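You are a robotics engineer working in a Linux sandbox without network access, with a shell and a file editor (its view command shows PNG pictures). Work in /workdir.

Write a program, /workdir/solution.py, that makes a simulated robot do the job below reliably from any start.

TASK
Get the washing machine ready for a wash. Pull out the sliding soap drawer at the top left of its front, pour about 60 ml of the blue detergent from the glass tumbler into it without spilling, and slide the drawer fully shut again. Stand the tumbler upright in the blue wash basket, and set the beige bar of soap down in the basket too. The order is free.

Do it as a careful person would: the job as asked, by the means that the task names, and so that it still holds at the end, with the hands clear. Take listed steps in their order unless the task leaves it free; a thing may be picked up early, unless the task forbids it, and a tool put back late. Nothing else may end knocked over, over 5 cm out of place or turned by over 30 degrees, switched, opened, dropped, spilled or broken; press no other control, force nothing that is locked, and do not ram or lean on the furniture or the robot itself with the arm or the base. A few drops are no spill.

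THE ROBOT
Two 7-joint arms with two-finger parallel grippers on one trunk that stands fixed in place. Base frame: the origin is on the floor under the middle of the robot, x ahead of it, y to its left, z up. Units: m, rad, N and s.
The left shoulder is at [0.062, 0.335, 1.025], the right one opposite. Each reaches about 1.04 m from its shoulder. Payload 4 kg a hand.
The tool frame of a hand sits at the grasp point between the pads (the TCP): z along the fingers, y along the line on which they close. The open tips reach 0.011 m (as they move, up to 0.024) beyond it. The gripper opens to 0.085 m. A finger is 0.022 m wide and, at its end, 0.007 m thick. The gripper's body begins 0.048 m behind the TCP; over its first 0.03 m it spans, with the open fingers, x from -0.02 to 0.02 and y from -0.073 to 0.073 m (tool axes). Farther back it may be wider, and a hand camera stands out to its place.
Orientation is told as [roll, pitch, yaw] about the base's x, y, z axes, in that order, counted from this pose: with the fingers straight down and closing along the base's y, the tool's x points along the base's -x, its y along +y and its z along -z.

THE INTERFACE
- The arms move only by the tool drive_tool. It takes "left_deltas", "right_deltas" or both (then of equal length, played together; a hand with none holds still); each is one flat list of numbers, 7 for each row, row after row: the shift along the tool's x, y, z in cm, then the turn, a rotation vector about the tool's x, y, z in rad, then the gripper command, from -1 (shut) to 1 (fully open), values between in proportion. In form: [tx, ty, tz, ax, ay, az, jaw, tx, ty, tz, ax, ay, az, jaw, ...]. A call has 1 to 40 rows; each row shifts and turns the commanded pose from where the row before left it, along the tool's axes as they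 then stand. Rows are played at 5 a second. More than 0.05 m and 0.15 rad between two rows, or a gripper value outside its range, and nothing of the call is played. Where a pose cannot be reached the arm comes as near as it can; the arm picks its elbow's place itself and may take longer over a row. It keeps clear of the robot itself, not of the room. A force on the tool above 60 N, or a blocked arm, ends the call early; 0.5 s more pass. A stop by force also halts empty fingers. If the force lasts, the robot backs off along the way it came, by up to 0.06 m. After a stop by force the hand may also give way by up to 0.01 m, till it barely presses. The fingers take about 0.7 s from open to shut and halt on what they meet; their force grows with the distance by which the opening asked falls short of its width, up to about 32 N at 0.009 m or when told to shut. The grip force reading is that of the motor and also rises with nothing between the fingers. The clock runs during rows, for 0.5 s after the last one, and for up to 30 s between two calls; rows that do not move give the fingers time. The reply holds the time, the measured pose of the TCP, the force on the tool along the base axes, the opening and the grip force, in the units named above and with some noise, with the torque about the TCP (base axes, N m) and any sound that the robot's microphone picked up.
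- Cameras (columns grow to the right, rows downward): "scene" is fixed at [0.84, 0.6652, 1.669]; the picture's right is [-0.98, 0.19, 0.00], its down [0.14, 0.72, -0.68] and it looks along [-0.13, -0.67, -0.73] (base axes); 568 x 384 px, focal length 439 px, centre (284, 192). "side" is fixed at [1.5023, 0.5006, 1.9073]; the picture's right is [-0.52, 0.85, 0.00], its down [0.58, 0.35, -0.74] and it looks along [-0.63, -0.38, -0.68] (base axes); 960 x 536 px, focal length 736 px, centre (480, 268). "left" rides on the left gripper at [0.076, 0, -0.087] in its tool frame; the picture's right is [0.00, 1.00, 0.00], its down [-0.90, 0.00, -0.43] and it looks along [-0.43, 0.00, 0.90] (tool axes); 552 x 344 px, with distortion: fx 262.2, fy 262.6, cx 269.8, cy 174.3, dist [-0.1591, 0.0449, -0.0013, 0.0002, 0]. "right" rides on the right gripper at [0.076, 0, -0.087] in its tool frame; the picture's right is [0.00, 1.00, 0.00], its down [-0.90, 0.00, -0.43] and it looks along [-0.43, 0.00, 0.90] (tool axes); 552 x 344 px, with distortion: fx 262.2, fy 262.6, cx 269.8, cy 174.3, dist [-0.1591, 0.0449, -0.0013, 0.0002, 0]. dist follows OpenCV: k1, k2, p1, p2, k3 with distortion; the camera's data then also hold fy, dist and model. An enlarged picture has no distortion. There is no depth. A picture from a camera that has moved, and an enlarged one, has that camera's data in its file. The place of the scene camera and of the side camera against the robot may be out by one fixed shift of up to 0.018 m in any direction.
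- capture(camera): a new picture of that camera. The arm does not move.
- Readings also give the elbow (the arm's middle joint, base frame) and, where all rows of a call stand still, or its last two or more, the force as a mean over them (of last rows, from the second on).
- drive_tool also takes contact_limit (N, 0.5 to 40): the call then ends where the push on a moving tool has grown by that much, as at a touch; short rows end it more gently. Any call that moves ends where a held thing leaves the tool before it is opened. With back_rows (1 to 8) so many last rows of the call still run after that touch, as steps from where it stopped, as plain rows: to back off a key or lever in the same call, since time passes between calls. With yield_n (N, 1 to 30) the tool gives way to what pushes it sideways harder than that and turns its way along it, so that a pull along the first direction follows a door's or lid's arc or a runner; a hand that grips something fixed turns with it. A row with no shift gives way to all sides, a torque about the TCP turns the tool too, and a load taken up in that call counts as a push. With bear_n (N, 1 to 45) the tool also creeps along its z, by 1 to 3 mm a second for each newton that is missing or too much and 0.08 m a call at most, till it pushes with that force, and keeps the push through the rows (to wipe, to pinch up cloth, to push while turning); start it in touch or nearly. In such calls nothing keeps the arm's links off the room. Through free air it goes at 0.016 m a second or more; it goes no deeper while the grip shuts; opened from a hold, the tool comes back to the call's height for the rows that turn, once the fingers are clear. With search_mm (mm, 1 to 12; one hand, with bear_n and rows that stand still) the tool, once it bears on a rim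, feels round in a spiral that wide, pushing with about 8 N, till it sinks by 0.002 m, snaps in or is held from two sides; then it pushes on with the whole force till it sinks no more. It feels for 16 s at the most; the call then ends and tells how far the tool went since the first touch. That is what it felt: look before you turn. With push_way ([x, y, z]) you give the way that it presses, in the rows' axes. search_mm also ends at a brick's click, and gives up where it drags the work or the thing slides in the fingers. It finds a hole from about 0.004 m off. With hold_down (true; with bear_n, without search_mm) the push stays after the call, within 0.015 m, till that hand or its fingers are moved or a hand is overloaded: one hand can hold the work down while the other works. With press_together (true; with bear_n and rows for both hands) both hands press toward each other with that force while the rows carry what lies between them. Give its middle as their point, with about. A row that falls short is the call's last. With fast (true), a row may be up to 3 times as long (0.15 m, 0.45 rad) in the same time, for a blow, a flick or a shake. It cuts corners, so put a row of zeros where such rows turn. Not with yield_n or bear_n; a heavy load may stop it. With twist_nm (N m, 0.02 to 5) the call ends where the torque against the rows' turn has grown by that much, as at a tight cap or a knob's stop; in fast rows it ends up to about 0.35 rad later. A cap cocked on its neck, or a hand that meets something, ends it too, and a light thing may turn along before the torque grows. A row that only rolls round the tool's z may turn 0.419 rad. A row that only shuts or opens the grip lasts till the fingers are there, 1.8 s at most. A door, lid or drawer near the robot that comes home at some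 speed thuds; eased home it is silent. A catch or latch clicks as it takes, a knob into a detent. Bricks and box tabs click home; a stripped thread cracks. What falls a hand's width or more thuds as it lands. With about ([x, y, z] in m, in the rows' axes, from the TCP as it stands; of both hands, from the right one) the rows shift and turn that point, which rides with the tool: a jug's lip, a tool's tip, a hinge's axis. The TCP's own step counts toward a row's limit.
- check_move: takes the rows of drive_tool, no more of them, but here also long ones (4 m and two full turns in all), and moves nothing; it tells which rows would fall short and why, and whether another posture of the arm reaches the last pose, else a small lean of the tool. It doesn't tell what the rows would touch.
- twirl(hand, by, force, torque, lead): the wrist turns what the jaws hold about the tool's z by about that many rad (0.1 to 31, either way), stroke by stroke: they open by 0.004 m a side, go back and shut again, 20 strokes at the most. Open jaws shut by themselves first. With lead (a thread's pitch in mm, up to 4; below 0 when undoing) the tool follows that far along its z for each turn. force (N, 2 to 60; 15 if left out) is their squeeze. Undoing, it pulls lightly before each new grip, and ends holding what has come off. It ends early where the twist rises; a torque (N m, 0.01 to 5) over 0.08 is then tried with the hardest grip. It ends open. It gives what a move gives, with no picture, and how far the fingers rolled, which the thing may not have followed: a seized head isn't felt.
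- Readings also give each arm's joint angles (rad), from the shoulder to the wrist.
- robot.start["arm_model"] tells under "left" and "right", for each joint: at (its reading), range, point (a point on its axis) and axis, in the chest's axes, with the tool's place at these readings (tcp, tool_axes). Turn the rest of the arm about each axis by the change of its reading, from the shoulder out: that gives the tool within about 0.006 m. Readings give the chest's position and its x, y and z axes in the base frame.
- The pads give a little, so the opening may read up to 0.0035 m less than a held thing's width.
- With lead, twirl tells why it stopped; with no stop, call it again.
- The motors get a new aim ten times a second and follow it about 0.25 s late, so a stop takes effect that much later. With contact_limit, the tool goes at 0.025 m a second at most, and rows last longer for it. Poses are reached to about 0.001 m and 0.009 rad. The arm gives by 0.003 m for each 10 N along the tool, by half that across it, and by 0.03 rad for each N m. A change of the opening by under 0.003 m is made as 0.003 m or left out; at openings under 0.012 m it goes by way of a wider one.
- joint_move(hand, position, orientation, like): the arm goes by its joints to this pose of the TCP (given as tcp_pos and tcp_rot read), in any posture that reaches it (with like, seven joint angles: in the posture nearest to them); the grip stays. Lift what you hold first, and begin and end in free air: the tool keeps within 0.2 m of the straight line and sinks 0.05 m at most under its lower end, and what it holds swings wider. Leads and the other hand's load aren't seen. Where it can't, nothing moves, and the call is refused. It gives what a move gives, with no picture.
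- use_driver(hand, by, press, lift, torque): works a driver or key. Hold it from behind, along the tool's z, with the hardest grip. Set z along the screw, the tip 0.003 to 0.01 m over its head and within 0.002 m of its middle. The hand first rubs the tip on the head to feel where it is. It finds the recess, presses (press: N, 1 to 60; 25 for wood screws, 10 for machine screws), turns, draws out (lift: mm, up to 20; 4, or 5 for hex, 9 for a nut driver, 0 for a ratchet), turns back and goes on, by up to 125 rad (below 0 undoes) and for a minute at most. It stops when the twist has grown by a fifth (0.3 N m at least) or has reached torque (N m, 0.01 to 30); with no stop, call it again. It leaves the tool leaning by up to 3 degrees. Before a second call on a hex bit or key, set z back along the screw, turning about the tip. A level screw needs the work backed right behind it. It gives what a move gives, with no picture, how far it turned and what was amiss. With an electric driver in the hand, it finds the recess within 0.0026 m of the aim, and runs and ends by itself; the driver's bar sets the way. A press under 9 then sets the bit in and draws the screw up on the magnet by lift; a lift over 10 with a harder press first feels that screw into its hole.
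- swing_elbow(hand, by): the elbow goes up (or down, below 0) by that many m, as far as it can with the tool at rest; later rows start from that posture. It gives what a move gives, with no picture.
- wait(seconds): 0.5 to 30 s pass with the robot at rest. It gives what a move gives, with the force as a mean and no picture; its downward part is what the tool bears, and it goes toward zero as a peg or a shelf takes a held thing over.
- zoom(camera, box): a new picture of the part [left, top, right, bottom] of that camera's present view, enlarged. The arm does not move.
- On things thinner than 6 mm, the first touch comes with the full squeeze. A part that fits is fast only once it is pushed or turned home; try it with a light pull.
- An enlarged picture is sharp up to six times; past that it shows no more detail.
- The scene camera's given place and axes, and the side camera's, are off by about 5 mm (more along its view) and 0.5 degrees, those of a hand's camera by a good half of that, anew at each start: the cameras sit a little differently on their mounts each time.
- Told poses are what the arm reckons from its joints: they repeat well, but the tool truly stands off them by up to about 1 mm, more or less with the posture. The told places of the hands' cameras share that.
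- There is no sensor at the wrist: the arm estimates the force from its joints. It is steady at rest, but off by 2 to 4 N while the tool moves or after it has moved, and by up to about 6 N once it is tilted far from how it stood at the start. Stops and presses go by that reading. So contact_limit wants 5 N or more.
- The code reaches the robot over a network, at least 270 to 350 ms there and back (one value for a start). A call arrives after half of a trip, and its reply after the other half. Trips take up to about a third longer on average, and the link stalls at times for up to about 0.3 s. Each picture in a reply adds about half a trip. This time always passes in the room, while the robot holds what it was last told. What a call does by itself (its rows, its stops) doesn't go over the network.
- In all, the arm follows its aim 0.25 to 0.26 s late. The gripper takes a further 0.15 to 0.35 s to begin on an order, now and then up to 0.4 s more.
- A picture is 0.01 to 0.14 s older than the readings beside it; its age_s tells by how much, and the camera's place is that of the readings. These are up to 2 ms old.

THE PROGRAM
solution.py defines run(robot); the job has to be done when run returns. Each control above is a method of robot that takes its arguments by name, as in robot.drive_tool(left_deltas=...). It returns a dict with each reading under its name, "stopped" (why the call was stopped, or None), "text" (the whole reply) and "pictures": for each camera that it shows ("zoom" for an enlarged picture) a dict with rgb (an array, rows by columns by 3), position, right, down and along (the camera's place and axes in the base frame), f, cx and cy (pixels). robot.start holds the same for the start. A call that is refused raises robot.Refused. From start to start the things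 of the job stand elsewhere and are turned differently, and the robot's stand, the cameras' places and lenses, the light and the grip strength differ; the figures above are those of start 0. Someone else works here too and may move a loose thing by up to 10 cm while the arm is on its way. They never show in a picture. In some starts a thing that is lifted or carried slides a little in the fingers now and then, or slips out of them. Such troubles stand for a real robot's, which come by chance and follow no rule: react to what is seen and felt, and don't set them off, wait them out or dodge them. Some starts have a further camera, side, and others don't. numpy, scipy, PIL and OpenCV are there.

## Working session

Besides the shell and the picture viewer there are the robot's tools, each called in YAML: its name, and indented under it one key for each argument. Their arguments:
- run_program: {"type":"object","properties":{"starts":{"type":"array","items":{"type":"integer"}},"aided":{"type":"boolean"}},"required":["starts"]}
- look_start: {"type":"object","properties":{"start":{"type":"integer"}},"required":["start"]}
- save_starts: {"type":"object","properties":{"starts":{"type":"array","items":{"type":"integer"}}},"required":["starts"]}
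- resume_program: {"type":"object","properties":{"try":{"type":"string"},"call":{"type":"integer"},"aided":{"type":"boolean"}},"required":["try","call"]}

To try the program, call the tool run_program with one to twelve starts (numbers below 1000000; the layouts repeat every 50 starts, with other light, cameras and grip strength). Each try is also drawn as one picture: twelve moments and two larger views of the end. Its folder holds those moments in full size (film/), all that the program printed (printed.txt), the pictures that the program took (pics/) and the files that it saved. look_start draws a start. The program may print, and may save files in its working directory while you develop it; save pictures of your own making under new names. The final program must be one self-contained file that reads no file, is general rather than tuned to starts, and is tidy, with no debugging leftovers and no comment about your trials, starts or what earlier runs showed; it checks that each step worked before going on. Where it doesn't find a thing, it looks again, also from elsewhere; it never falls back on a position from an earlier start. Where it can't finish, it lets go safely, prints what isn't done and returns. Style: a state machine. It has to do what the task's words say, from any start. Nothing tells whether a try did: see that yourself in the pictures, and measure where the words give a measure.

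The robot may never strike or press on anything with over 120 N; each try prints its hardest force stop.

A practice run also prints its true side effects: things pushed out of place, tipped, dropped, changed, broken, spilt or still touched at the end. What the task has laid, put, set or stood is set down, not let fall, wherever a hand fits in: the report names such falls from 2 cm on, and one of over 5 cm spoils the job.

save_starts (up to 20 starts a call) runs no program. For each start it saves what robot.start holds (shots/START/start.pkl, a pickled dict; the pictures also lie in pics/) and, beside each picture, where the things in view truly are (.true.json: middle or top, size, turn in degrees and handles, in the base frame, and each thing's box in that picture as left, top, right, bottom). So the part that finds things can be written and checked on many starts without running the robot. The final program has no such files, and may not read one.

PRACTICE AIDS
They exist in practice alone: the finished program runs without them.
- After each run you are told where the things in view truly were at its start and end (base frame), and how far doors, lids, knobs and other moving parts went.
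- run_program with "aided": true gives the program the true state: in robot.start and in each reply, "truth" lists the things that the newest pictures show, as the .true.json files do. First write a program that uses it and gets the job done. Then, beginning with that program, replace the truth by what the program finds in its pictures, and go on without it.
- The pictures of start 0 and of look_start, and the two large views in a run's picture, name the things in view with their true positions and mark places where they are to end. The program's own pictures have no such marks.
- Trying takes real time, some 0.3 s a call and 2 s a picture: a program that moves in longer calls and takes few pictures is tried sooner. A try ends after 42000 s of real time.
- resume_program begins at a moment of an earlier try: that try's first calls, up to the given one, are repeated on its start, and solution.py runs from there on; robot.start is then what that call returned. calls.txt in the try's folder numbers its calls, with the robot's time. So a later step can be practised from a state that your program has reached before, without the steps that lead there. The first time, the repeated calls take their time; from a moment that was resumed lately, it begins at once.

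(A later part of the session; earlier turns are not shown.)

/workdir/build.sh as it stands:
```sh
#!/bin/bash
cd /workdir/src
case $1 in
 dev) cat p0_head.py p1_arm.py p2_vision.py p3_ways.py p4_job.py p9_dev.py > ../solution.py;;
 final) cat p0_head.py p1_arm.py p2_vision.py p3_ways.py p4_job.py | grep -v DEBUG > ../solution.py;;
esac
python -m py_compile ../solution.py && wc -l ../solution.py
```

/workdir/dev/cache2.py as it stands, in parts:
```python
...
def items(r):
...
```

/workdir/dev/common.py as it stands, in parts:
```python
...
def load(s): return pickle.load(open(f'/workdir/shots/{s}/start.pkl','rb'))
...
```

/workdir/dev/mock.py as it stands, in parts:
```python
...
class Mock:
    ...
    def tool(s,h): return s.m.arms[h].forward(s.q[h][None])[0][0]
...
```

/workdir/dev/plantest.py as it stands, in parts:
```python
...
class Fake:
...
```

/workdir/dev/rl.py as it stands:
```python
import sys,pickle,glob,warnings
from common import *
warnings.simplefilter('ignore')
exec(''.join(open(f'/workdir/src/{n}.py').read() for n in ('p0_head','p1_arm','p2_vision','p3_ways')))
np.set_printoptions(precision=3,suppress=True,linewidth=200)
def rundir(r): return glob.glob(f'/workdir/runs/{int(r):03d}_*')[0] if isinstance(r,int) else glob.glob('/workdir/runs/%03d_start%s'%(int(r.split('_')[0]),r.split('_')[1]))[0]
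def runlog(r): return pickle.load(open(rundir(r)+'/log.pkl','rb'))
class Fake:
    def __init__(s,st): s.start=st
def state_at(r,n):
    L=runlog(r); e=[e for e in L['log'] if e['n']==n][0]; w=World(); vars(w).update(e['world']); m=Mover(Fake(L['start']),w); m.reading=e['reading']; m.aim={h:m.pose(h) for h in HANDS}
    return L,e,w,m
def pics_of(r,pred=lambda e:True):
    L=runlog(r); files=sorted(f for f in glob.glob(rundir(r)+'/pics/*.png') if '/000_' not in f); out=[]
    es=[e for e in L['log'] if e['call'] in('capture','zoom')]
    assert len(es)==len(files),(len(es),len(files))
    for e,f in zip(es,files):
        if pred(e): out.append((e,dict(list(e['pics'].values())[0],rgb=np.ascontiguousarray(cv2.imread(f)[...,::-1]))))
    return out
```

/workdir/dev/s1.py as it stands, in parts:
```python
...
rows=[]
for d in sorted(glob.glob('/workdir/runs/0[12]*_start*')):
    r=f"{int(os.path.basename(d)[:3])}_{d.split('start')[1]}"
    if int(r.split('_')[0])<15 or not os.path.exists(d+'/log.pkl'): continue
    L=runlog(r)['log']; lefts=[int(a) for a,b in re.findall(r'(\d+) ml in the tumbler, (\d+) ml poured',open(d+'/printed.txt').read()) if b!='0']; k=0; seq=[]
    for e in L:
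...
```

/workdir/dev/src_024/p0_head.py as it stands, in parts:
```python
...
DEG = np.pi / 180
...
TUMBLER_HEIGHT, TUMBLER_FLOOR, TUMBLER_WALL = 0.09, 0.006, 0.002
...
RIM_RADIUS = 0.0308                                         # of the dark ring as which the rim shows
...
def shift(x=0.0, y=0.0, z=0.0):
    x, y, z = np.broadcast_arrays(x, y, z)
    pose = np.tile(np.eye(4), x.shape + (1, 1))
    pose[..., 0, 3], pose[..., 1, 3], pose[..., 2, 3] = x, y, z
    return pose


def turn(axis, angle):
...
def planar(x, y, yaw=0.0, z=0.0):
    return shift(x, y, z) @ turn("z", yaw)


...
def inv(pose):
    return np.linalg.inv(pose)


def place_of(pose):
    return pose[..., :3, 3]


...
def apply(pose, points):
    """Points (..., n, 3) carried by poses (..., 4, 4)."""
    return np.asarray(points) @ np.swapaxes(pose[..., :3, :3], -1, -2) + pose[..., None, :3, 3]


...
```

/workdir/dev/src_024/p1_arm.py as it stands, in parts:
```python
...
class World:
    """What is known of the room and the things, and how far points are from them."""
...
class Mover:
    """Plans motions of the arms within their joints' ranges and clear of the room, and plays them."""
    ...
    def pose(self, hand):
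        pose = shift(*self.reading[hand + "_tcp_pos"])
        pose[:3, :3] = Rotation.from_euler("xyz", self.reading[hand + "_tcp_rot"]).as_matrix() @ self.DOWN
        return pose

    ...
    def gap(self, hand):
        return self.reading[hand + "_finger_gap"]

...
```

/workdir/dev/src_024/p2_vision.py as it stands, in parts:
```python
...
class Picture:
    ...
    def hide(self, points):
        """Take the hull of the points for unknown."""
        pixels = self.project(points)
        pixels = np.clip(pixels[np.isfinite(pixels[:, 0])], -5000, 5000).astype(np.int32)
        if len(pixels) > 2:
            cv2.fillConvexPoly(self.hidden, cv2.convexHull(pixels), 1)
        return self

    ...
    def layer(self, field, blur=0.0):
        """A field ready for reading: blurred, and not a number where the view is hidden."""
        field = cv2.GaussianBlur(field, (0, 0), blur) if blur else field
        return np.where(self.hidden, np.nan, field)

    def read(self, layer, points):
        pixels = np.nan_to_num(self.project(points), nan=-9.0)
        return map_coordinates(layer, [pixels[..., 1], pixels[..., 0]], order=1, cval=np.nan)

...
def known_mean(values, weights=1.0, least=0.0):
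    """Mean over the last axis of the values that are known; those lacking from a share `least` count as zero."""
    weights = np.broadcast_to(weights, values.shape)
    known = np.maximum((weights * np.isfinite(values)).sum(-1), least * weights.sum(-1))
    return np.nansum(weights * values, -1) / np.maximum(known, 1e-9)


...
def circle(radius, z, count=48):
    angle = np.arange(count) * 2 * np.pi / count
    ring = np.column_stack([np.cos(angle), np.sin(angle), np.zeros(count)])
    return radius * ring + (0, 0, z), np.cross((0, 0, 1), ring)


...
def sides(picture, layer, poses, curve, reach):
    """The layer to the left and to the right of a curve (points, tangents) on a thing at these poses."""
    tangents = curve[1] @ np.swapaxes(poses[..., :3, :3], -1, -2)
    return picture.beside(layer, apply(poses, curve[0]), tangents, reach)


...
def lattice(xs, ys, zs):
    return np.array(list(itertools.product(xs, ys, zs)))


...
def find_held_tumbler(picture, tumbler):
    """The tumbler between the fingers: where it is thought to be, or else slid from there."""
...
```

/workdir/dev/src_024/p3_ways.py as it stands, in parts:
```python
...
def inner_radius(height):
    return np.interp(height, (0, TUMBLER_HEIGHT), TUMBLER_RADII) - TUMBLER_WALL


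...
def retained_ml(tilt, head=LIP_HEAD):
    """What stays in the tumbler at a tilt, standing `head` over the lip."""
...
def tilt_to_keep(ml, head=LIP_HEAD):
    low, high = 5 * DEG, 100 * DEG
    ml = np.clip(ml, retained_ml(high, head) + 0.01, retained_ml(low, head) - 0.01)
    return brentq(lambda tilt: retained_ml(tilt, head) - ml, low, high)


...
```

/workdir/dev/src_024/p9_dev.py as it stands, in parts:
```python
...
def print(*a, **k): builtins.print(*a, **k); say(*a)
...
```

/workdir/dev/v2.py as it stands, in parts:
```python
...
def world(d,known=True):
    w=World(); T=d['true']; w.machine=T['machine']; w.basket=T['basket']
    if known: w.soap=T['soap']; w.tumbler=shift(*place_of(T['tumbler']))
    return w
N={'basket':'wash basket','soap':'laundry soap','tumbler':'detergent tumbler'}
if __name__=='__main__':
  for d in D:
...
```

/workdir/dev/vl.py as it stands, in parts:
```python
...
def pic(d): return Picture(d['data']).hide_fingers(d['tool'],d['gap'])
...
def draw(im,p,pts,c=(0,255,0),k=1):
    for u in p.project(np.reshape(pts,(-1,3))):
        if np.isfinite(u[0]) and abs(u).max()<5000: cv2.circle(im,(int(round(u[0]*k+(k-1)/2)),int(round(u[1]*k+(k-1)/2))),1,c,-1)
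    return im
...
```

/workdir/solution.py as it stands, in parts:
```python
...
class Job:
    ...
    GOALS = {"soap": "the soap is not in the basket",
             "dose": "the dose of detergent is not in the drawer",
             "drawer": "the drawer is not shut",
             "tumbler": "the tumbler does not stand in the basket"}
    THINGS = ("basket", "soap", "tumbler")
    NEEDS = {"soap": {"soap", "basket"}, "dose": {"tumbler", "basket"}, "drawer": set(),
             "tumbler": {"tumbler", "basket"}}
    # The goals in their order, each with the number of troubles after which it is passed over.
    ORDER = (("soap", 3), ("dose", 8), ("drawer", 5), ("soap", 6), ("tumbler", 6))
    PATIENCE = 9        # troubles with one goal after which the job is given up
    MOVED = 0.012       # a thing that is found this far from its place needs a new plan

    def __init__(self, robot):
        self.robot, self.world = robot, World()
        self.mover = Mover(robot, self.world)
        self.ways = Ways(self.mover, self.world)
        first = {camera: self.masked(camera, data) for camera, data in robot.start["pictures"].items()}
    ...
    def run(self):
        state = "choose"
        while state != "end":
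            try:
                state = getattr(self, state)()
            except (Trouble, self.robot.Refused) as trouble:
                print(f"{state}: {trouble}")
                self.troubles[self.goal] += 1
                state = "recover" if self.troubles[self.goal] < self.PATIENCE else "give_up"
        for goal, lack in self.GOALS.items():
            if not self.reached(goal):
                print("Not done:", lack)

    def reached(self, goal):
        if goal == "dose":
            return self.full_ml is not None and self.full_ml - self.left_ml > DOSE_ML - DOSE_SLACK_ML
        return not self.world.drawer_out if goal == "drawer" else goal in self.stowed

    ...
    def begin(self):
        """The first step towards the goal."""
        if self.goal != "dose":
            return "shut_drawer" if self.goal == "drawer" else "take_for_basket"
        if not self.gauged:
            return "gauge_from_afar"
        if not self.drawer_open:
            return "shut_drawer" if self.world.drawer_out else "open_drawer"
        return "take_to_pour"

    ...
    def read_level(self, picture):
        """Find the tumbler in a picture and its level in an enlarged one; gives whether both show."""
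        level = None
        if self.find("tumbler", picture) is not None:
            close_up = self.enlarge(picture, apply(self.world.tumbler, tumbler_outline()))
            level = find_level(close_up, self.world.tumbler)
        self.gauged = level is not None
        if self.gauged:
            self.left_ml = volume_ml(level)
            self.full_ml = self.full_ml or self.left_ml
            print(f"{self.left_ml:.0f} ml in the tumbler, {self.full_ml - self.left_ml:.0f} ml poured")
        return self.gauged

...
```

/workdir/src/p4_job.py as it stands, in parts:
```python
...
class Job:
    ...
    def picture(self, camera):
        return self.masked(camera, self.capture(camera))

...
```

View /workdir/dev/a.png

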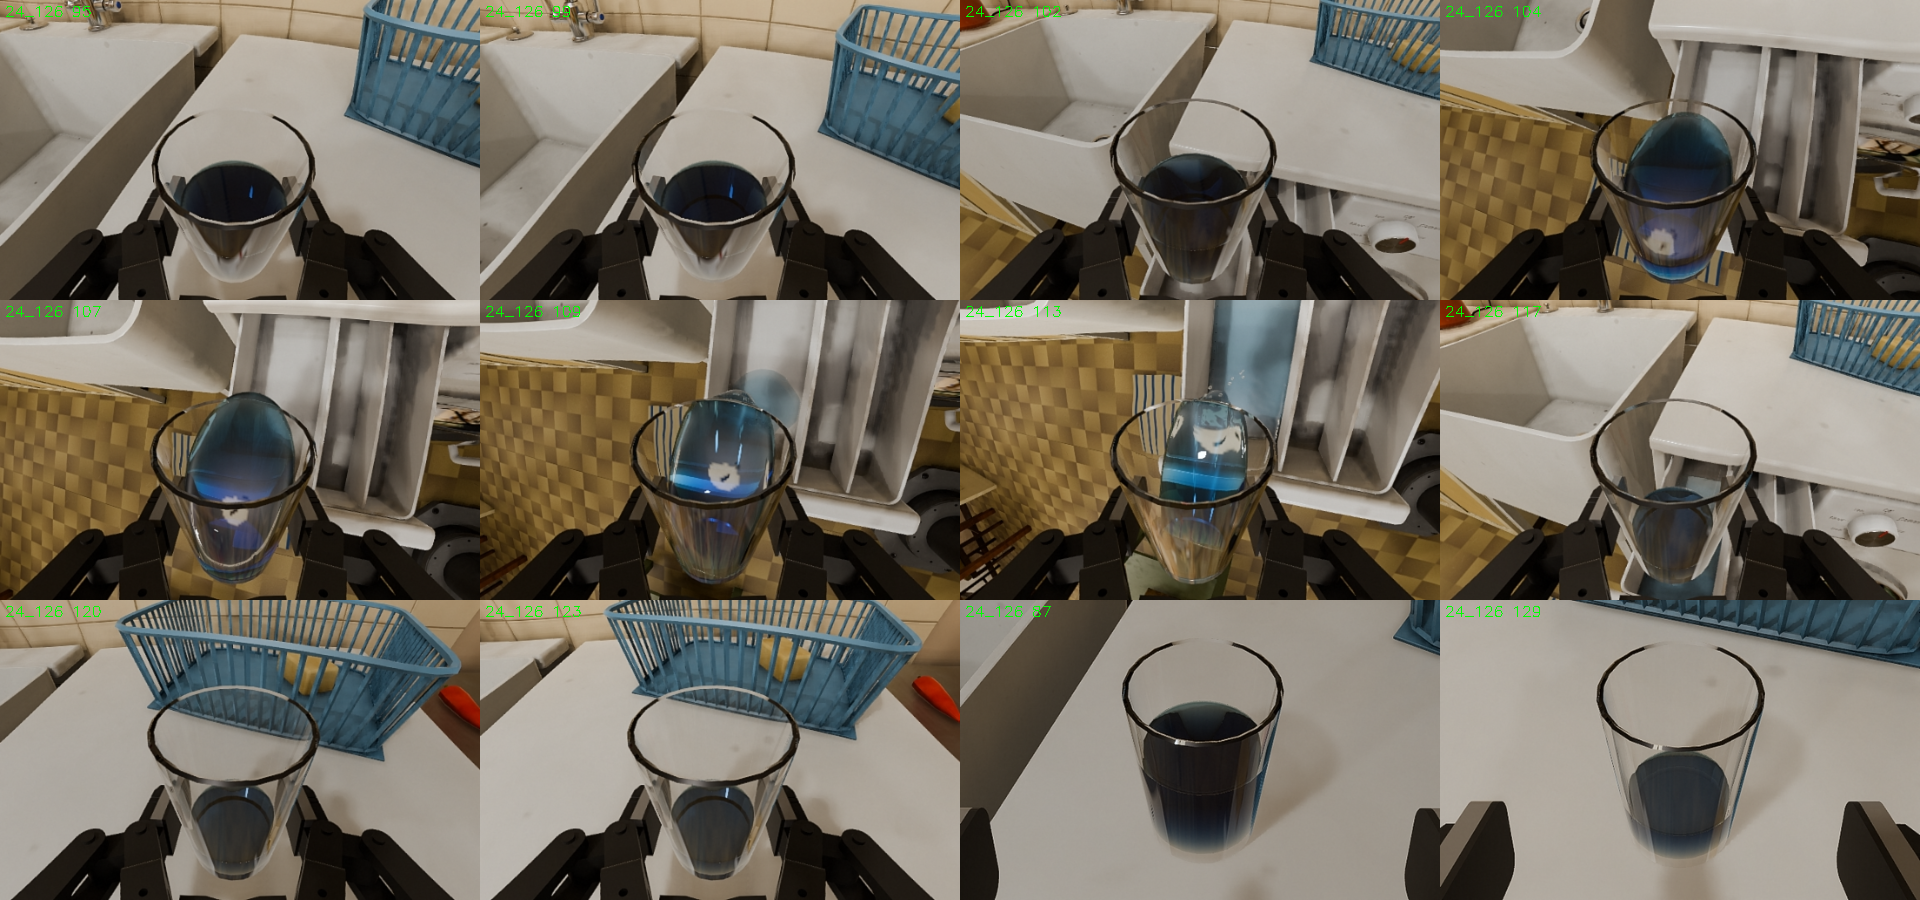

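```bash
cd /workdir/dev; cat vl.py | head -20; cat s1.py | head -30; cat > sh0.py <<'E'
from vl import *
import os,re
rows=[]
for d in sorted(glob.glob('/workdir/runs/0[12]*_start*')):
    if not os.path.exists(d+'/log.pkl'): continue
    r=os.path.basename(d).replace('_start','_')
    try: L=runlog(r)
    except Exception as x: continue
    mls=[float(m) for m in re.findall(r'(\d+) ml in the tumbler',open(d+'/printed.txt').read())]
    es=[e for e in L['log'] if e['state']=='pour']
    if not es or len(mls)<2: continue
    caps=[e for e in es if e['call']=='capture']
    rows.append((r,len(caps),mls))
print(len(rows)); print([(r,n) for r,n,_ in rows])
E
python sh0.py
```

```text
from rl import *
import time
D=pickle.load(open('/workdir/dev/data.pkl','rb'))
def pic(d): return Picture(d['data']).hide_fingers(d['tool'],d['gap'])
def get(r,n): return [d for d in D if d['run']==r and d['n']==n][0]
def draw(im,p,pts,c=(0,255,0),k=1):
    for u in p.project(np.reshape(pts,(-1,3))):
        if np.isfinite(u[0]) and abs(u).max()<5000: cv2.circle(im,(int(round(u[0]*k+(k-1)/2)),int(round(u[1]*k+(k-1)/2))),1,c,-1)
    return im
def fields(p): return (255*np.dstack([p.beige,p.white*.8,p.blue])).astype(np.uint8)
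from rl import *
import re,os
rows=[]
for d in sorted(glob.glob('/workdir/runs/0[12]*_start*')):
    r=f"{int(os.path.basename(d)[:3])}_{d.split('start')[1]}"
    if int(r.split('_')[0])<15 or not os.path.exists(d+'/log.pkl'): continue
    L=runlog(r)['log']; lefts=[int(a) for a,b in re.findall(r'(\d+) ml in the tumbler, (\d+) ml poured',open(d+'/printed.txt').read()) if b!='0']; k=0; seq=[]
    for e in L:
        if not e['held'] or e['held']['name']!='tumbler': seq=[]; continue
        g=e['reading'][e['hand']+'_finger_gap']
        if 'seen_in_hand' in e['stack']: seq.append(round((g-e['held']['gap'])*1e4))
        if e['call']=='wait' and e['kw']['seconds']==9:
            m=Mover(Fake(runlog(r)['start']),World()); m.reading=e['reading']; t=m.pose(e['hand'])@inv(e['held']['grip'])
            err=retained_ml(np.arccos(t[2,2]))-lefts[k]; k+=1
            rows.append((err,r,k,seq[1:]+[round((g-e['held']['gap'])*1e4)],round(1000*e['held']['slid']),e['held']['gap']))
for x in sorted(rows):
    if min(x[3])<-4 or abs(x[0])>3.5 or x[4]: print(f"{x[0]:+.0f}",*x[1:])
q=np.array([x[0] for x in rows if min(x[3])>=-4]); print(len(q),q.mean(),q.std(),sum(min(x[3])==-4 for x in rows))
67
[('011_2', 5), ('012_1', 5), ('012_31', 5), ('012_48', 5), ('012_7', 5), ('015_50', 5), ('015_53', 5), ('015_55', 5), ('015_64', 5), ('015_81', 5), ('015_98', 5), ('016_51', 5), ('016_56', 10), ('016_58', 5), ('016_60', 5), ('016_62', 5), ('016_69', 5), ('016_71', 5), ('016_87', 5), ('018_52', 5), ('018_54', 5), ('018_57', 5), ('018_59', 5), ('018_61', 10), ('018_63', 5), ('018_65', 5), ('018_66', 5), ('018_67', 5), ('018_68', 5), ('019_70', 5), ('019_72', 5), ('019_73', 5), ('019_74', 10), ('019_75', 5), ('019_76', 5), ('019_77', 5), ('019_78', 5), ('019_79', 5), ('019_80', 5), ('019_82', 10),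 ('019_83', 5), ('021_93', 5), ('021_94', 10), ('022_100', 5), ('022_104', 5), ('022_107', 5), ('022_109', 5), ('022_114', 5), ('022_115', 5), ('022_116', 10), ('022_143', 5), ('022_144', 5), ('022_146', 5), ('022_97', 5), ('022_99', 5), ('023_101', 5), ('023_102', 5), ('023_103', 10), ('023_105', 5), ('023_106', 5), ('023_108', 5), ('023_110', 5), ('023_111', 5), ('023_112', 5), ('023_113', 5), ('023_116', 5), ('023_99', 5)]
```

```bash
cd /workdir/dev; cat > sh1.py <<'E'
from vl import *
import os,re
S=[]
for d in sorted(glob.glob('/workdir/runs/0[12]*_start*')):
    r=os.path.basename(d).replace('_start','_')
    if int(r[:3])<15 or not os.path.exists(d+'/log.pkl'): continue
    R=runlog(r); L=R['log']
    mls=[(int(a),int(b)) for a,b in re.findall(r'(\d+) ml in the tumbler, (\d+) ml poured',open(d+'/printed.txt').read())]
    if len(mls)<2: continue
    before=[mls[0][0]]+[a for a,b in mls if b]; k=0; caps=[]
    P={e['n']:p for e,p in pics_of(r,lambda e:e['state']=='pour')}
    for e in L:
        if e['state']!='pour' or not e['held']: caps=[]; continue
        m=Mover(Fake(R['start']),World()); m.reading=e['reading']; tool=m.pose(e['hand']); t=tool@inv(e['held']['grip'])
        if e['call']=='capture': caps.append(dict(data=P[e['n']],tool=tool,t=t,gap=m.gap(e['hand']),dgap=m.gap(e['hand'])-e['held']['gap'],n=e['n']))
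        if e['call']=='wait' and e['kw']['seconds']==9 and k+1<len(before):
            S.append(dict(r=r,k=k,caps=list(caps),ml=before[k],after=before[k+1],tilt=np.arccos(t[2,2]),dgap=m.gap(e['hand'])-e['held']['gap'])); k+=1
pickle.dump(S,open('shore.pkl','wb')); print(len(S))
E
python sh1.py; cat > sh2.py <<'E'
from vl import *
S=pickle.load(open('shore.pkl','rb'))
def shore(tilt,ml):
    head=brentq(lambda h:retained_ml(tilt,h)-ml,-0.08,0.03)
    ring,tan=circle(1.0,0.0,120); keep=ring[:,0]>0.6; ring,tan=ring[keep],tan[keep]
    r1=inner_radius(TUMBLER_HEIGHT); slope=(r1-inner_radius(0))/TUMBLER_HEIGHT
    depth=(r1*(1-ring[:,0])-head/np.sin(tilt))/(1/np.tan(tilt)-slope*ring[:,0])
    pts=ring*(r1-slope*depth)[:,None]-depth[:,None]*[0,0,1]
    return pts,np.gradient(pts,axis=0)
def find_lean(picture,tumbler,ml,dbg=None):
    found=find_held_tumbler(picture,tumbler)
    if found is None: return None
    up=found[:3,2]; tilt=np.arccos(up[2]); rim=place_of(found@shift(z=TUMBLER_HEIGHT))
    leans=np.arange(-8,8.1,0.25)*DEG
    poses=planar(*rim[:2],np.arctan2(up[1],up[0]),rim[2])@turn('y',tilt+leans)
    for point in apply(found, circle(RIM_RADIUS, TUMBLER_HEIGHT, 96)[0]):
        picture.hide(point + lattice(*[(-0.0012, 0.0012)] * 3))
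    curves=[np.array(x) for x in zip(*(shore(tilt+l,ml) for l in leans))]
    inside,outside=sides(picture,picture.layer(picture.light,0.6),poses,curves,0.0008)
    scores=known_mean(np.tanh((outside-inside)/0.6),least=0.6)
    top=(scores>0.7*scores.max())&(np.abs(leans-leans[scores.argmax()])<3*DEG)
    if dbg is not None: dbg.append(apply(poses,curves[0])[[scores.argmax(),32]])
    return (np.average(leans[top],weights=scores[top]) if scores.max()>0 else np.nan),scores.max(),tilt
if __name__=='__main__':
    rows=[];ims=[]
    for s in S:
        c=s['caps'][1]; p=pic(c); dbg=[]; o=find_lean(p,c['t'],s['ml'],dbg)
        if o is None: print(s['r'],'none'); continue
        ld=(tilt_to_keep(s['after'])-s['tilt'])/DEG
        rows.append((s['r'],s['k'],s['ml'],s['after'],round(o[2]/DEG),round(o[0]/DEG,1),round(o[1],2),round(ld,1),round(c['dgap']*1e4),round(s['dgap']*1e4)))
        im=cv2.resize(c['data']['rgb'],None,fx=2,fy=2); draw(im,p,dbg[0][0][::3],(0,255,0),2); draw(im,p,dbg[0][1][::3],(255,0,0),2)
        im=im[150:450,340:740].copy(); cv2.putText(im,f"{s['r']} {s['k']}",(4,16),0,.5,(0,255,0),1); ims.append(im)
    for x in rows:
        if x[1] or x[9]<-4 or abs(x[7])>1.2 or x[6]<0.4: print(*x)
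    a=np.array([x[5:] for x in rows if x[1]==0 and x[9]>=-4]); print(len(a),a.mean(0),a.std(0),np.corrcoef(a[:,0],a[:,2])[0,1])
    ims=ims[::4][:15]; cv2.imwrite('a.png',np.vstack([np.hstack(ims[i:i+5]) for i in (0,5,10)])[...,::-1])
E
python sh2.py
```

```text
69
015_50 0 100 39 42 -3.7 0.24 0.7 0 0
015_55 0 103 41 41 -4.9 0.32 0.9 0 0
015_64 0 109 51 39 -6.6 0.25 -0.1 0 0
016_56 0 117 66 36 -2.3 0.4 -2.0 0 -12
016_56 1 66 51 52 2.9 0.35 0.2 0 0
016_62 0 106 46 40 6.6 0.45 0.3 -8 -8
018_52 0 94 31 44 1.4 0.46 1.5 -8 -8
018_54 0 120 59 35 0.3 0.32 0.7 0 0
018_57 0 119 63 35 7.7 0.27 -0.6 0 0
018_61 0 99 48 43 -0.0 0.46 -2.0 0 0
018_61 1 48 42 56 2.6 0.4 -1.8 0 0
018_63 0 92 31 44 -0.4 0.51 1.0 -8 -8
018_65 0 111 53 38 0.9 0.36 -0.0 0 0
018_67 0 114 53 37 -1.8 0.33 0.5 0 0
018_68 0 122 65 34 -4.0 0.32 -0.2 0 0
019_73 0 103 41 41 -1.5 0.27 1.2 0 0
019_74 1 65 54 52 3.2 0.33 0.8 0 0
019_82 1 58 50 53 3.5 0.33 0.0 0 0
021_93 0 113 52 37 -4.5 0.24 0.3 0 0
021_94 0 116 71 36 7.1 0.46 -3.7 0 -20
021_94 1 71 46 50 2.1 0.26 0.8 -4 -4
022_100 0 101 41 42 -4.8 0.09 0.1 0 0
022_104 0 110 54 38 -3.5 0.33 -0.6 0 -10
022_107 0 102 40 41 -5.3 0.32 0.4 0 0
022_114 0 111 50 38 -3.0 0.34 0.3 0 -4
022_115 0 114 56 37 -1.7 0.28 -0.4 0 0
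022_116 0 97 57 43 -1.1 0.38 -5.6 0 -8
022_116 1 57 25 54 3.9 0.46 2.8 -8 -8
022_143 0 120 58 35 -4.8 0.3 0.7 0 0
022_99 0 93 25 44 7.7 0.45 2.9 -16 -16
023_101 0 97 36 43 -5.3 0.35 0.4 0 -5
023_102 0 111 50 38 -3.5 0.35 0.7 0 0
023_103 0 102 49 41 2.3 0.5 -1.8 -3 -7
023_103 1 49 46 56 3.0 0.49 -0.9 0 0
023_105 0 122 60 34 -3.4 0.37 0.6 0 0
023_108 0 113 51 38 -4.0 0.3 0.6 0 0
023_110 0 110 49 38 0.8 0.29 0.6 0 0
023_112 0 111 51 38 -3.4 0.3 -0.1 0 0
023_116 0 97 33 43 -3.5 0.51 3.0 -16 -16
51 [-1.243  0.413  0.261 -0.059 -0.373] [3.478 0.113 0.641 0.416 1.137] -0.23370313077346058
```

View /workdir/dev/a.png

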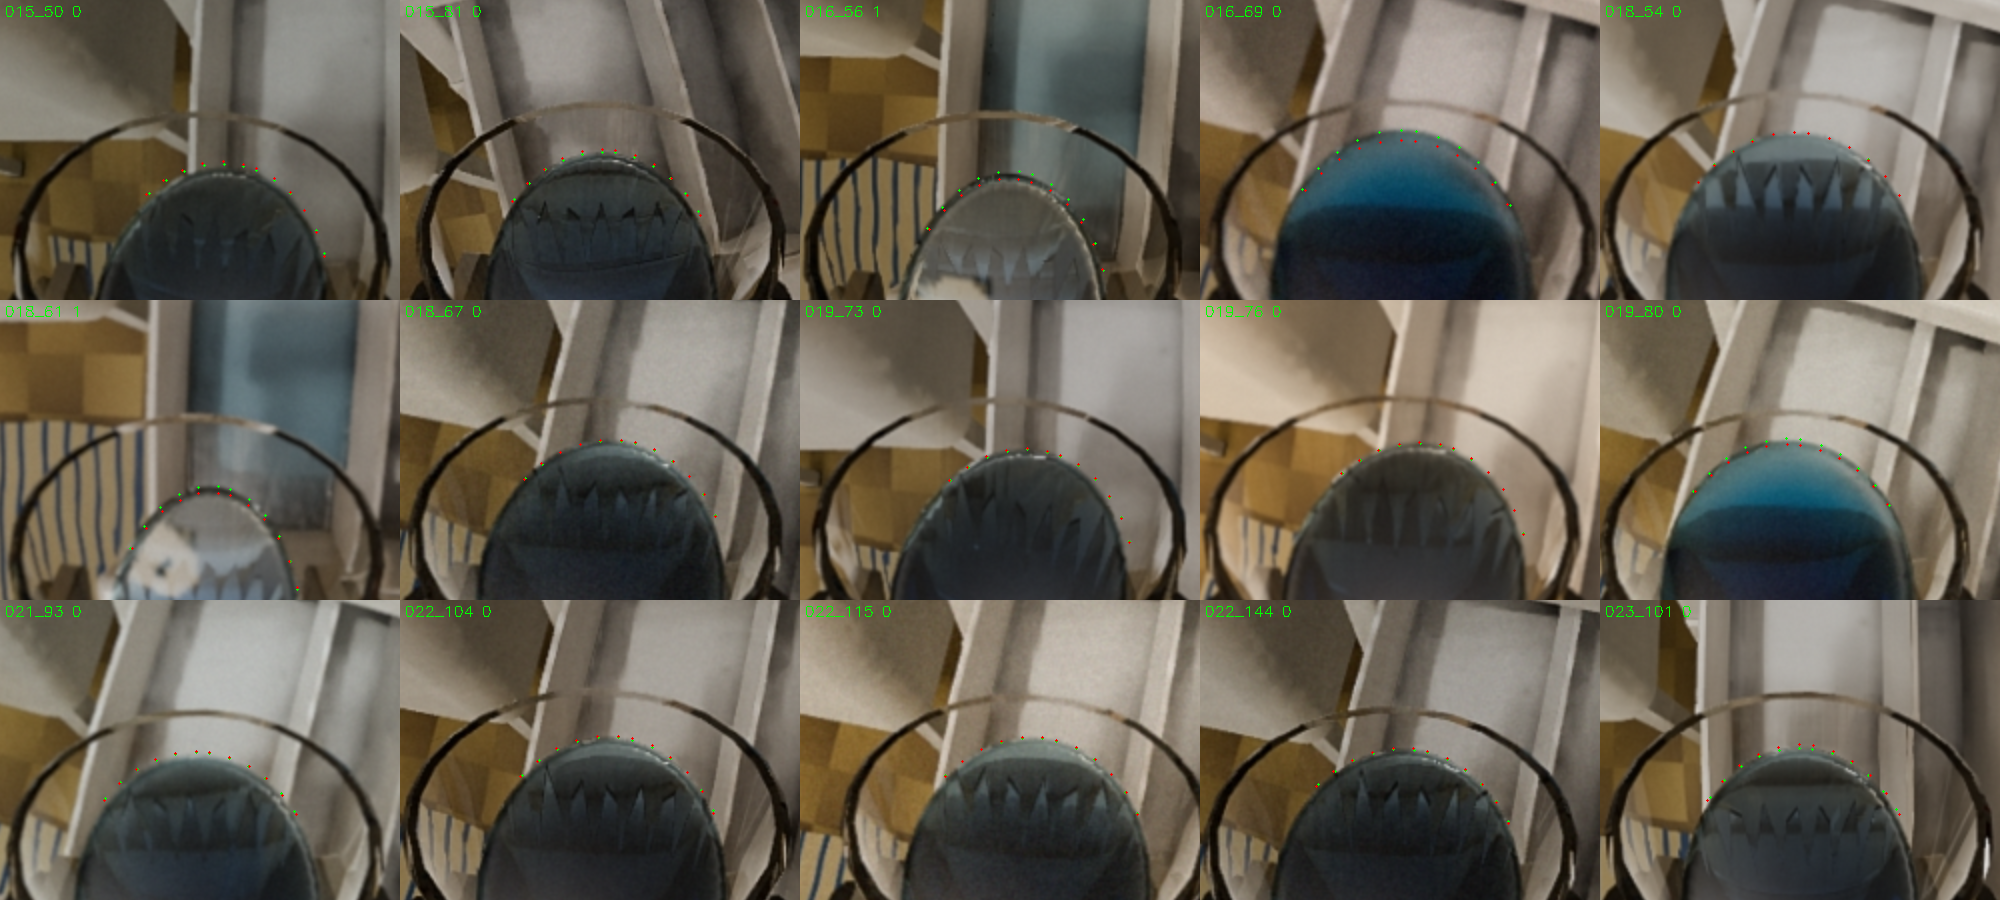

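```bash
cd /workdir; cat runs/016_start60/printed.txt | head -5; ./build.sh dev; python - <<'E'
s=open('/workdir/solution.py').read()
a='''ORDER = (("soap", 3), ("dose", 8), ("drawer", 5), ("soap", 6), ("tumbler", 6))'''
assert a in s
s=s.replace(a,'ORDER = (("dose", 1),)')
a='''        if not self.drawer_open:
            return "shut_drawer" if self.world.drawer_out else "open_drawer"
'''
assert a in s
s=s.replace(a,'        self.world.drawer_out = 0.17\n')
s=s.replace('''print(f"{self.left_ml:.0f} ml in the tumbler, {self.full_ml - self.left_ml:.0f} ml poured")''','''print(f"{self.left_ml:.1f} ml in the tumbler, {self.full_ml - self.left_ml:.1f} ml poured")''')
s=s.replace('''        for goal, lack in self.GOALS.items():
            if not self.reached(goal):
                print("Not done:", lack)
''','')
open('/workdir/solution.py','w').write(s)
E
python -m py_compile solution.py
```

```text
98 ml in the tumbler, 0 ml poured
38 ml in the tumbler, 60 ml poured
   #138 t=329 stop: stopped in row 7 (right hand): the held thing left the tool; the comma F=[3.4, 2.2, -0.7]
take_for_basket: the tumbler has slipped from the fingers
find_things: not to be found: tumbler
2068 ../solution.py
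```

run_program:
  starts: [121,124,122,105]
  aided: true

```text
start 121: the program ran to its end; ended at 160 s after 67 calls; force stops 0; side effects: spilled 40 ml or g; something was spilt; picture: runs/025_start121/film.png
truly, at the start (base frame, m): washing machine soap drawer middle [0.597, 0.186, 0.77], slid to 0.0 (shut 0.0, open 0.2); detergent tumbler middle [0.643, 0.154, 0.895], turned 156.0 degrees; wash basket middle [0.907, 0.125, 0.905], turned -109.0 degrees; laundry soap middle [0.611, -0.172, 0.87], turned -114.0 degrees; washing machine program dial middle [0.506, 0.005, 0.776], turned to -0.0 degrees (shut 0.0, open 315.0); washing machine power button middle [0.514, -0.15, 0.76], slid to -0.0 (shut 0.0, open 0.002); washing machine start button middle [0.514, -0.255, 0.76], slid to -0.0 (shut 0.0, open 0.002)
truly, at the end (base frame, m): washing machine soap drawer middle [0.597, 0.186, 0.77], slid to 0.0 (shut 0.0, open 0.2); detergent tumbler middle [0.631, 0.229, 0.895], turned 170.0 degrees; wash basket middle [0.907, 0.125, 0.905], turned -109.0 degrees; laundry soap middle [0.611, -0.172, 0.87], turned -114.0 degrees
truly, parts that move: washing machine soap drawer slides from 0 (shut) to 200 (open) mm: 0 at the start, 0 to 0 on the way, 0 at the end; washing machine program dial turns from 0 (shut) to 315 (open) degrees: -0 at the start, -0 to -0 on the way, -0 at the end; washing machine power button slides from 0 (shut) to 2 (open) mm: -0 at the start, -0 to -0 on the way, -0 at the end; washing machine start button slides from 0 (shut) to 2 (open) mm: -0 at the start, -0 to -0 on the way, -0 at the end; boiler tap turns from 0 (shut) to 90 (open) degrees: 0 at the start, 0 to 0 on the way, 0 at the end;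 pepper roaster dial turns from 0 (shut) to 180 (open) degrees: 0 at the start, 0 to 0 on the way, 0 at the end; pepper roaster lid turns from 0 (shut) to 100 (open) degrees: -0 at the start, -0 to -0 on the way, -0 at the end
100.8 ml in the tumbler, 0.0 ml poured
42.9 ml in the tumbler, 57.9 ml poured
== end #67 t=160 wall=607

start 124: the program ran to its end; ended at 158 s after 65 calls; force stops 0; side effects: spilled 41 ml or g; something was spilt; picture: runs/025_start124/film.png
truly, at the start (base frame, m): washing machine soap drawer middle [0.836, 0.134, 0.77], slid to 0.0 (shut 0.0, open 0.2); detergent tumbler middle [0.891, 0.072, 0.895], turned 149.0 degrees; wash basket middle [0.78, -0.278, 0.905], turned 63.0 degrees; laundry soap middle [0.595, -0.111, 0.87], turned 172.0 degrees; washing machine program dial middle [0.644, 0.071, 0.776], turned to -0.0 degrees (shut 0.0, open 315.0)
truly, at the end (base frame, m): washing machine soap drawer middle [0.836, 0.134, 0.77], slid to -0.0 (shut 0.0, open 0.2); detergent tumbler middle [0.741, -0.01, 0.895], turned 134.0 degrees; wash basket middle [0.78, -0.278, 0.905], turned 63.0 degrees; laundry soap middle [0.595, -0.111, 0.87], turned 172.0 degrees; pepper roaster lid middle [0.323, -0.662, 0.938], turned to -0.0 degrees (shut 0.0, open 100.0); pepper roaster dial middle [0.228, -0.567, 0.838], turned to 0.0 degrees (shut 0.0, open 180.0); pepper roaster middle [0.345, -0.684, 0.861], turned -135.0 degrees; red pepper middle [0.434, -0.366, 0.815], turned -135.0 degrees
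truly, parts that move: washing machine soap drawer slides from 0 (shut) to 200 (open) mm: 0 at the start, 0 to 0 on the way, -0 at the end; washing machine program dial turns from 0 (shut) to 315 (open) degrees: -0 at the start, -0 to -0 on the way, -0 at the end; pepper roaster lid turns from 0 (shut) to 100 (open) degrees: -0 at the start, -0 to -0 on the way, -0 at the end; pepper roaster dial turns from 0 (shut) to 180 (open) degrees: 0 at the start, 0 to 0 on the way, 0 at the end
110.7 ml in the tumbler, 0.0 ml poured
56.7 ml in the tumbler, 54.0 ml poured
== end #65 t=158 wall=619

start 122: the program ran to its end; ended at 164 s after 66 calls; force stops 0; side effects: spilled 41 ml or g; something was spilt; picture: runs/025_start122/film.png
truly, at the start (base frame, m): washing machine soap drawer middle [0.836, 0.133, 0.77], slid to 0.0 (shut 0.0, open 0.2); detergent tumbler middle [0.877, 0.113, 0.895], turned -135.0 degrees; wash basket middle [0.853, -0.272, 0.905], turned 75.0 degrees; laundry soap middle [0.566, -0.107, 0.87], turned 78.0 degrees; washing machine start button middle [0.466, -0.119, 0.76], slid to -0.0 (shut 0.0, open 0.002); washing machine program dial middle [0.644, 0.07, 0.776], turned to -0.0 degrees (shut 0.0, open 315.0); washing machine power button middle [0.54, -0.045, 0.76], slid to -0.0 (shut 0.0, open 0.002); red pepper middle [0.434, -0.366, 0.815], turned -135.0 degrees
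truly, at the end (base frame, m): washing machine soap drawer middle [0.836, 0.133, 0.77], slid to 0.0 (shut 0.0, open 0.2); detergent tumbler middle [0.723, -0.034, 0.895], turned -135.0 degrees; wash basket middle [0.853, -0.272, 0.905], turned 75.0 degrees; laundry soap middle [0.566, -0.107, 0.87], turned 78.0 degrees; pepper roaster lid middle [0.323, -0.662, 0.938], turned to -0.0 degrees (shut 0.0, open 100.0); pepper roaster dial middle [0.228, -0.567, 0.838], turned to 0.0 degrees (shut 0.0, open 180.0); pepper roaster middle [0.345, -0.684, 0.861], turned -135.0 degrees; red pepper middle [0.434, -0.366, 0.815], turned -135.0 degrees
truly, parts that move: washing machine soap drawer slides from 0 (shut) to 200 (open) mm: 0 at the start, 0 to 0 on the way, 0 at the end; washing machine start button slides from 0 (shut) to 2 (open) mm: -0 at the start, -0 to -0 on the way, -0 at the end; washing machine program dial turns from 0 (shut) to 315 (open) degrees: -0 at the start, -0 to -0 on the way, -0 at the end; washing machine power button slides from 0 (shut) to 2 (open) mm: -0 at the start, -0 to -0 on the way, -0 at the end; pepper roaster lid turns from 0 (shut) to 100 (open) degrees: -0 at the start, -0 to -0 on the way, -0 at the end; pepper roaster dial turns from 0 (shut) to 180 (open) degrees: 0 at the start, 0 to 0 on the way, 0 at the end
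92.9 ml in the tumbler, 0.0 ml poured
39.3 ml in the tumbler, 53.6 ml poured
== end #66 t=164 wall=617

start 105: the program ran to its end; ended at 153 s after 66 calls; force stops 0; side effects: spilled 49 ml or g; spilled 7 ml, which were soaked up; something was spilt; picture: runs/025_start105/film.png
truly, at the start (base frame, m): washing machine soap drawer middle [0.597, 0.186, 0.77], slid to 0.0 (shut 0.0, open 0.2); detergent tumbler middle [0.64, 0.175, 0.895], turned -99.0 degrees; wash basket middle [0.887, 0.132, 0.905], turned -9.0 degrees; laundry soap middle [0.596, -0.143, 0.87], turned -132.0 degrees; washing machine program dial middle [0.506, 0.005, 0.776], turned to -0.0 degrees (shut 0.0, open 315.0); washing machine power button middle [0.514, -0.15, 0.76], slid to -0.0 (shut 0.0, open 0.002); washing machine start button middle [0.514, -0.255, 0.76], slid to -0.0 (shut 0.0, open 0.002)
truly, at the end (base frame, m): washing machine soap drawer middle [0.597, 0.186, 0.77], slid to 0.0 (shut 0.0, open 0.2); detergent tumbler middle [0.63, 0.23, 0.895], turned -114.0 degrees; wash basket middle [0.887, 0.132, 0.905], turned -9.0 degrees; laundry soap middle [0.596, -0.143, 0.87], turned -132.0 degrees
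truly, parts that move: washing machine soap drawer slides from 0 (shut) to 200 (open) mm: 0 at the start, 0 to 0 on the way, 0 at the end; washing machine program dial turns from 0 (shut) to 315 (open) degrees: -0 at the start, -0 to -0 on the way, -0 at the end; washing machine power button slides from 0 (shut) to 2 (open) mm: -0 at the start, -0 to -0 on the way, -0 at the end; washing machine start button slides from 0 (shut) to 2 (open) mm: -0 at the start, -0 to -0 on the way, -0 at the end; boiler tap turns from 0 (shut) to 90 (open) degrees: 0 at the start, 0 to 0 on the way, 0 at the end; pepper roaster dial turns from 0 (shut) to 180 (open) degrees: 0 at the start, 0 to 0 on the way, 0 at the end; pepper roaster lid turns from 0 (shut) to 100 (open) degrees: -0 at the start, -0 to -0 on the way, -0 at the end
122.0 ml in the tumbler, 0.0 ml poured
55.5 ml in the tumbler, 66.5 ml poured
== end #66 t=153 wall=645
```

```bash
cd /workdir; cp solution.py dev/calib_025.py; cp dev/final_024.py solution.py
```

```text
(no output)
```

View /workdir/runs/025_start124/film.png

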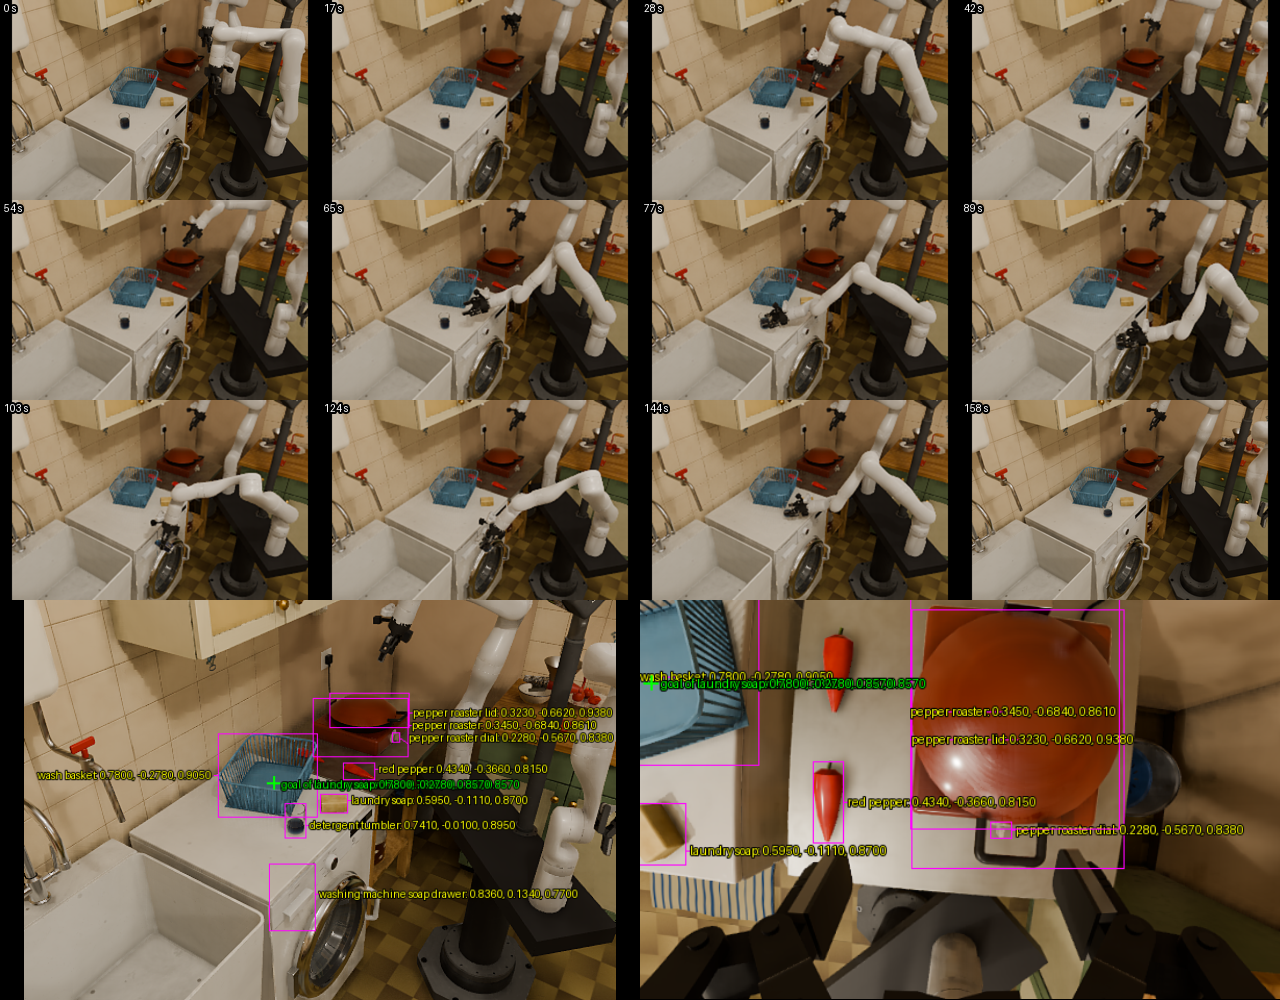

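```bash
cd /workdir; for s in 121 124 122 105; do grep -E "in hand|plan|ml" runs/025_start$s/detail.txt | cut -c1-110 | tail -17 | tr '\n' '|' | sed 's/  */ /g'; echo; echo; done; grep -h -A12 "tumbler" shots/0/pics/000_scene.true.json | head -40 | tr -d ' \n'
```

```text
 plan left cost 0.4 hd -45 dip 35| plan right cost 0.4 hd -0 dip 20|100.8 ml in the tumbler, 0.0 ml poured| #36 in hand [-1. 1. 1.] [0.38 0.06] gap 0.0597 F 44| #38 in hand [-1. 1. 1.] [0.32 0. ] gap 0.0597 F 44| #40 in hand None [0.28 0.2 ] gap 0.0597 F 44| plan right cost 0.1 hd 15 dip 58| #42 in hand [-0. -0. -1.] [0.47 0. ] gap 0.0597 F 43| #44 in hand [-1. 0. 2.] [0.59 0. ] gap 0.0597 F 44| #46 in hand None [0.26 0.06] gap 0.0597 F 43| #48 in hand [-1. 0. -0.] [0.33 0. ] gap 0.0597 F 44| #51 in hand [-1. 0. 0.] [0.51 0. ] gap 0.0597 F 43| #55 in hand [1. 1. 1.] [0.55 0. ] gap 0.0597 F 43| plan right cost 0.1 hd 15 dip 20| plan left cost 0.6 hd 30 dip 32| #57 in hand [-0. 0. 1.] [0.52 0. ] gap 0.0597 F 43|42.9 ml in the tumbler, 57.9 ml poured|

 plan right cost 0.4 hd 45 dip 35| plan left cost 0.3 hd 30 dip 20|110.7 ml in the tumbler, 0.0 ml poured| #35 in hand [-4. 1. 2.] [0.63 0. ] gap 0.0599 F 41| #37 in hand [0. 0. 0.] [0.63 0.02] gap 0.0599 F 40| #39 in hand [-1. 0. 1.] [0.59 0. ] gap 0.0599 F 41| plan left cost 0.1 hd 29 dip 56| #41 in hand [-1. -1. 0.] [0.52 0. ] gap 0.0599 F 41| #43 in hand [-0. -0. 2.] [0.7 0. ] gap 0.0599 F 41| #45 in hand [-0. 1. 2.] [0.51 0.12] gap 0.0599 F 40| #47 in hand [ 0. -0. 1.] [0.49 0. ] gap 0.0599 F 40| #50 in hand [ 0. -0. 1.] [0.72 0. ] gap 0.0599 F 40| #54 in hand [-1. 1. 2.] [0.54 0. ] gap 0.0599 F 40| plan left cost 0.4 hd 15 dip 20| plan right cost 0.5 hd 45 dip 32| #56 in hand [-0. -1. 1.] [0.64 0. ] gap 0.0599 F 40|56.7 ml in the tumbler, 54.0 ml poured|

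 plan right cost 0.4 hd 45 dip 35| plan left cost 0.3 hd 30 dip 20|92.9 ml in the tumbler, 0.0 ml poured| #34 in hand [-1. 2. 0.] [0.51 0. ] gap 0.0596 F 42| #36 in hand [ 1. -0. -0.] [0.5 0. ] gap 0.0596 F 42| #38 in hand [-1. 1. 1.] [0.45 0. ] gap 0.0596 F 41| plan left cost 0.1 hd 37 dip 56| #40 in hand [ 0. -0. -1.] [0.44 0. ] gap 0.0596 F 42| #42 in hand [0. 1. 2.] [0.53 0. ] gap 0.0596 F 41| #44 in hand [ 1. 0. -0.] [0.54 0.27] gap 0.0596 F 41| #46 in hand [1. 0. 0.] [0.5 0. ] gap 0.0596 F 42| #49 in hand [ 2. 0. -0.] [0.69 0. ] gap 0.0596 F 41| #53 in hand [0. 1. 1.] [0.47 0. ] gap 0.0596 F 41| plan left cost 0.4 hd 30 dip 20| plan right cost 0.4 hd 90 dip 27| #55 in hand [0. 0. 1.] [0.63 0.03] gap 0.0596 F 41|39.3 ml in the tumbler, 53.6 ml poured|

 plan left cost 0.4 hd -45 dip 35| plan right cost 0.4 hd 45 dip 20|122.0 ml in the tumbler, 0.0 ml poured| #35 in hand [-1. -5. 2.] [0.52 0. ] gap 0.0573 F 25| #37 in hand [ 0. -0. -0.] [0.43 0. ] gap 0.0570 F 25| #39 in hand [-0. 0. 0.] [0.44 0.23] gap 0.0570 F 24| plan right cost 0.1 hd 36 dip 54| #41 in hand [3. 0. 3.] [0.49 0. ] gap 0.0570 F 24| #43 in hand [-1. 0. 1.] [0.58 0. ] gap 0.0570 F 24| #45 in hand [-1. -0. 2.] [0.43 0. ] gap 0.0570 F 25| #47 in hand [-2. 0. 1.] [0.46 0. ] gap 0.0570 F 24| #50 in hand [-2. 0. 1.] [0.4 0. ] gap 0.0570 F 23| #54 in hand [-1. -1. 1.] [0.47 0.18] gap 0.0570 F 24| plan right cost 0.1 hd 30 dip 20| plan left cost 0.4 hd -45 dip 27| #56 in hand [-0. -0. -0.] [0.42 0.12] gap 0.0570 F 24|55.5 ml in the tumbler, 66.5 ml poured|

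{"time_s":0.0,"things":[{"name":"washingmachinesoapdrawer","centre":[0.872,0.098,0.77],"handles":[[0.8,0.175,0.751]],"moves":"slides","axis":[-0.71,0.71,0.0],"now":0.0,"shut_open":[0.0,0.2],"box":[212,251,274,340]},{"name":"detergenttumbler","centre":[0.883,0.043,0.895],"size":[0.064,0.061,0.09],"yaw":148.0,"tilt":0,"foot_top_z":[0.85,0.94],"box":[191,204,222,249]},{"name":"washbasket","centre":[0.993,-0.133,0.905],"size":[0.34,0.26,0.11],"yaw":41.0,"tilt":0,"foot_top_z":[0.85,0.96],"box":[64,108,235,253]},{"name":"laundrysoap","centre":[0.638,-0.156,0.87],"size":[0.085,0.055,0.04],"yaw":109.0,"tilt":0,"foot_top_z":[0.85,0.89],"box":[281,144,314,179]},{"name":"washingmachinestartbutton","centre":[0.501,-0.155,0.76],"handles":[[0.5,-0.153,0.76]],"moves":"slides","axis":[0.71,-0.71,0.0],"now":-0.0,"shut_open":[0.0,0.002]},{"name":"redpepper","centre":[0.47,-0.401,0.815],"size":[0.05,0.125,0.036],"yaw":-135.0,"tilt":9,"foot_top_z":[0.788,0.841],"box":[313,102,351,124]},{"name":"washingmachinepowerbutton","centre":[0.575,-0.08,0.76],"handles":[[0.574,-0.079,0.76]],"moves":"slides","axis":[0.71,-0.71,0.0],"now":-0.0,"shut_open":[0.0,0.002]}]}
```

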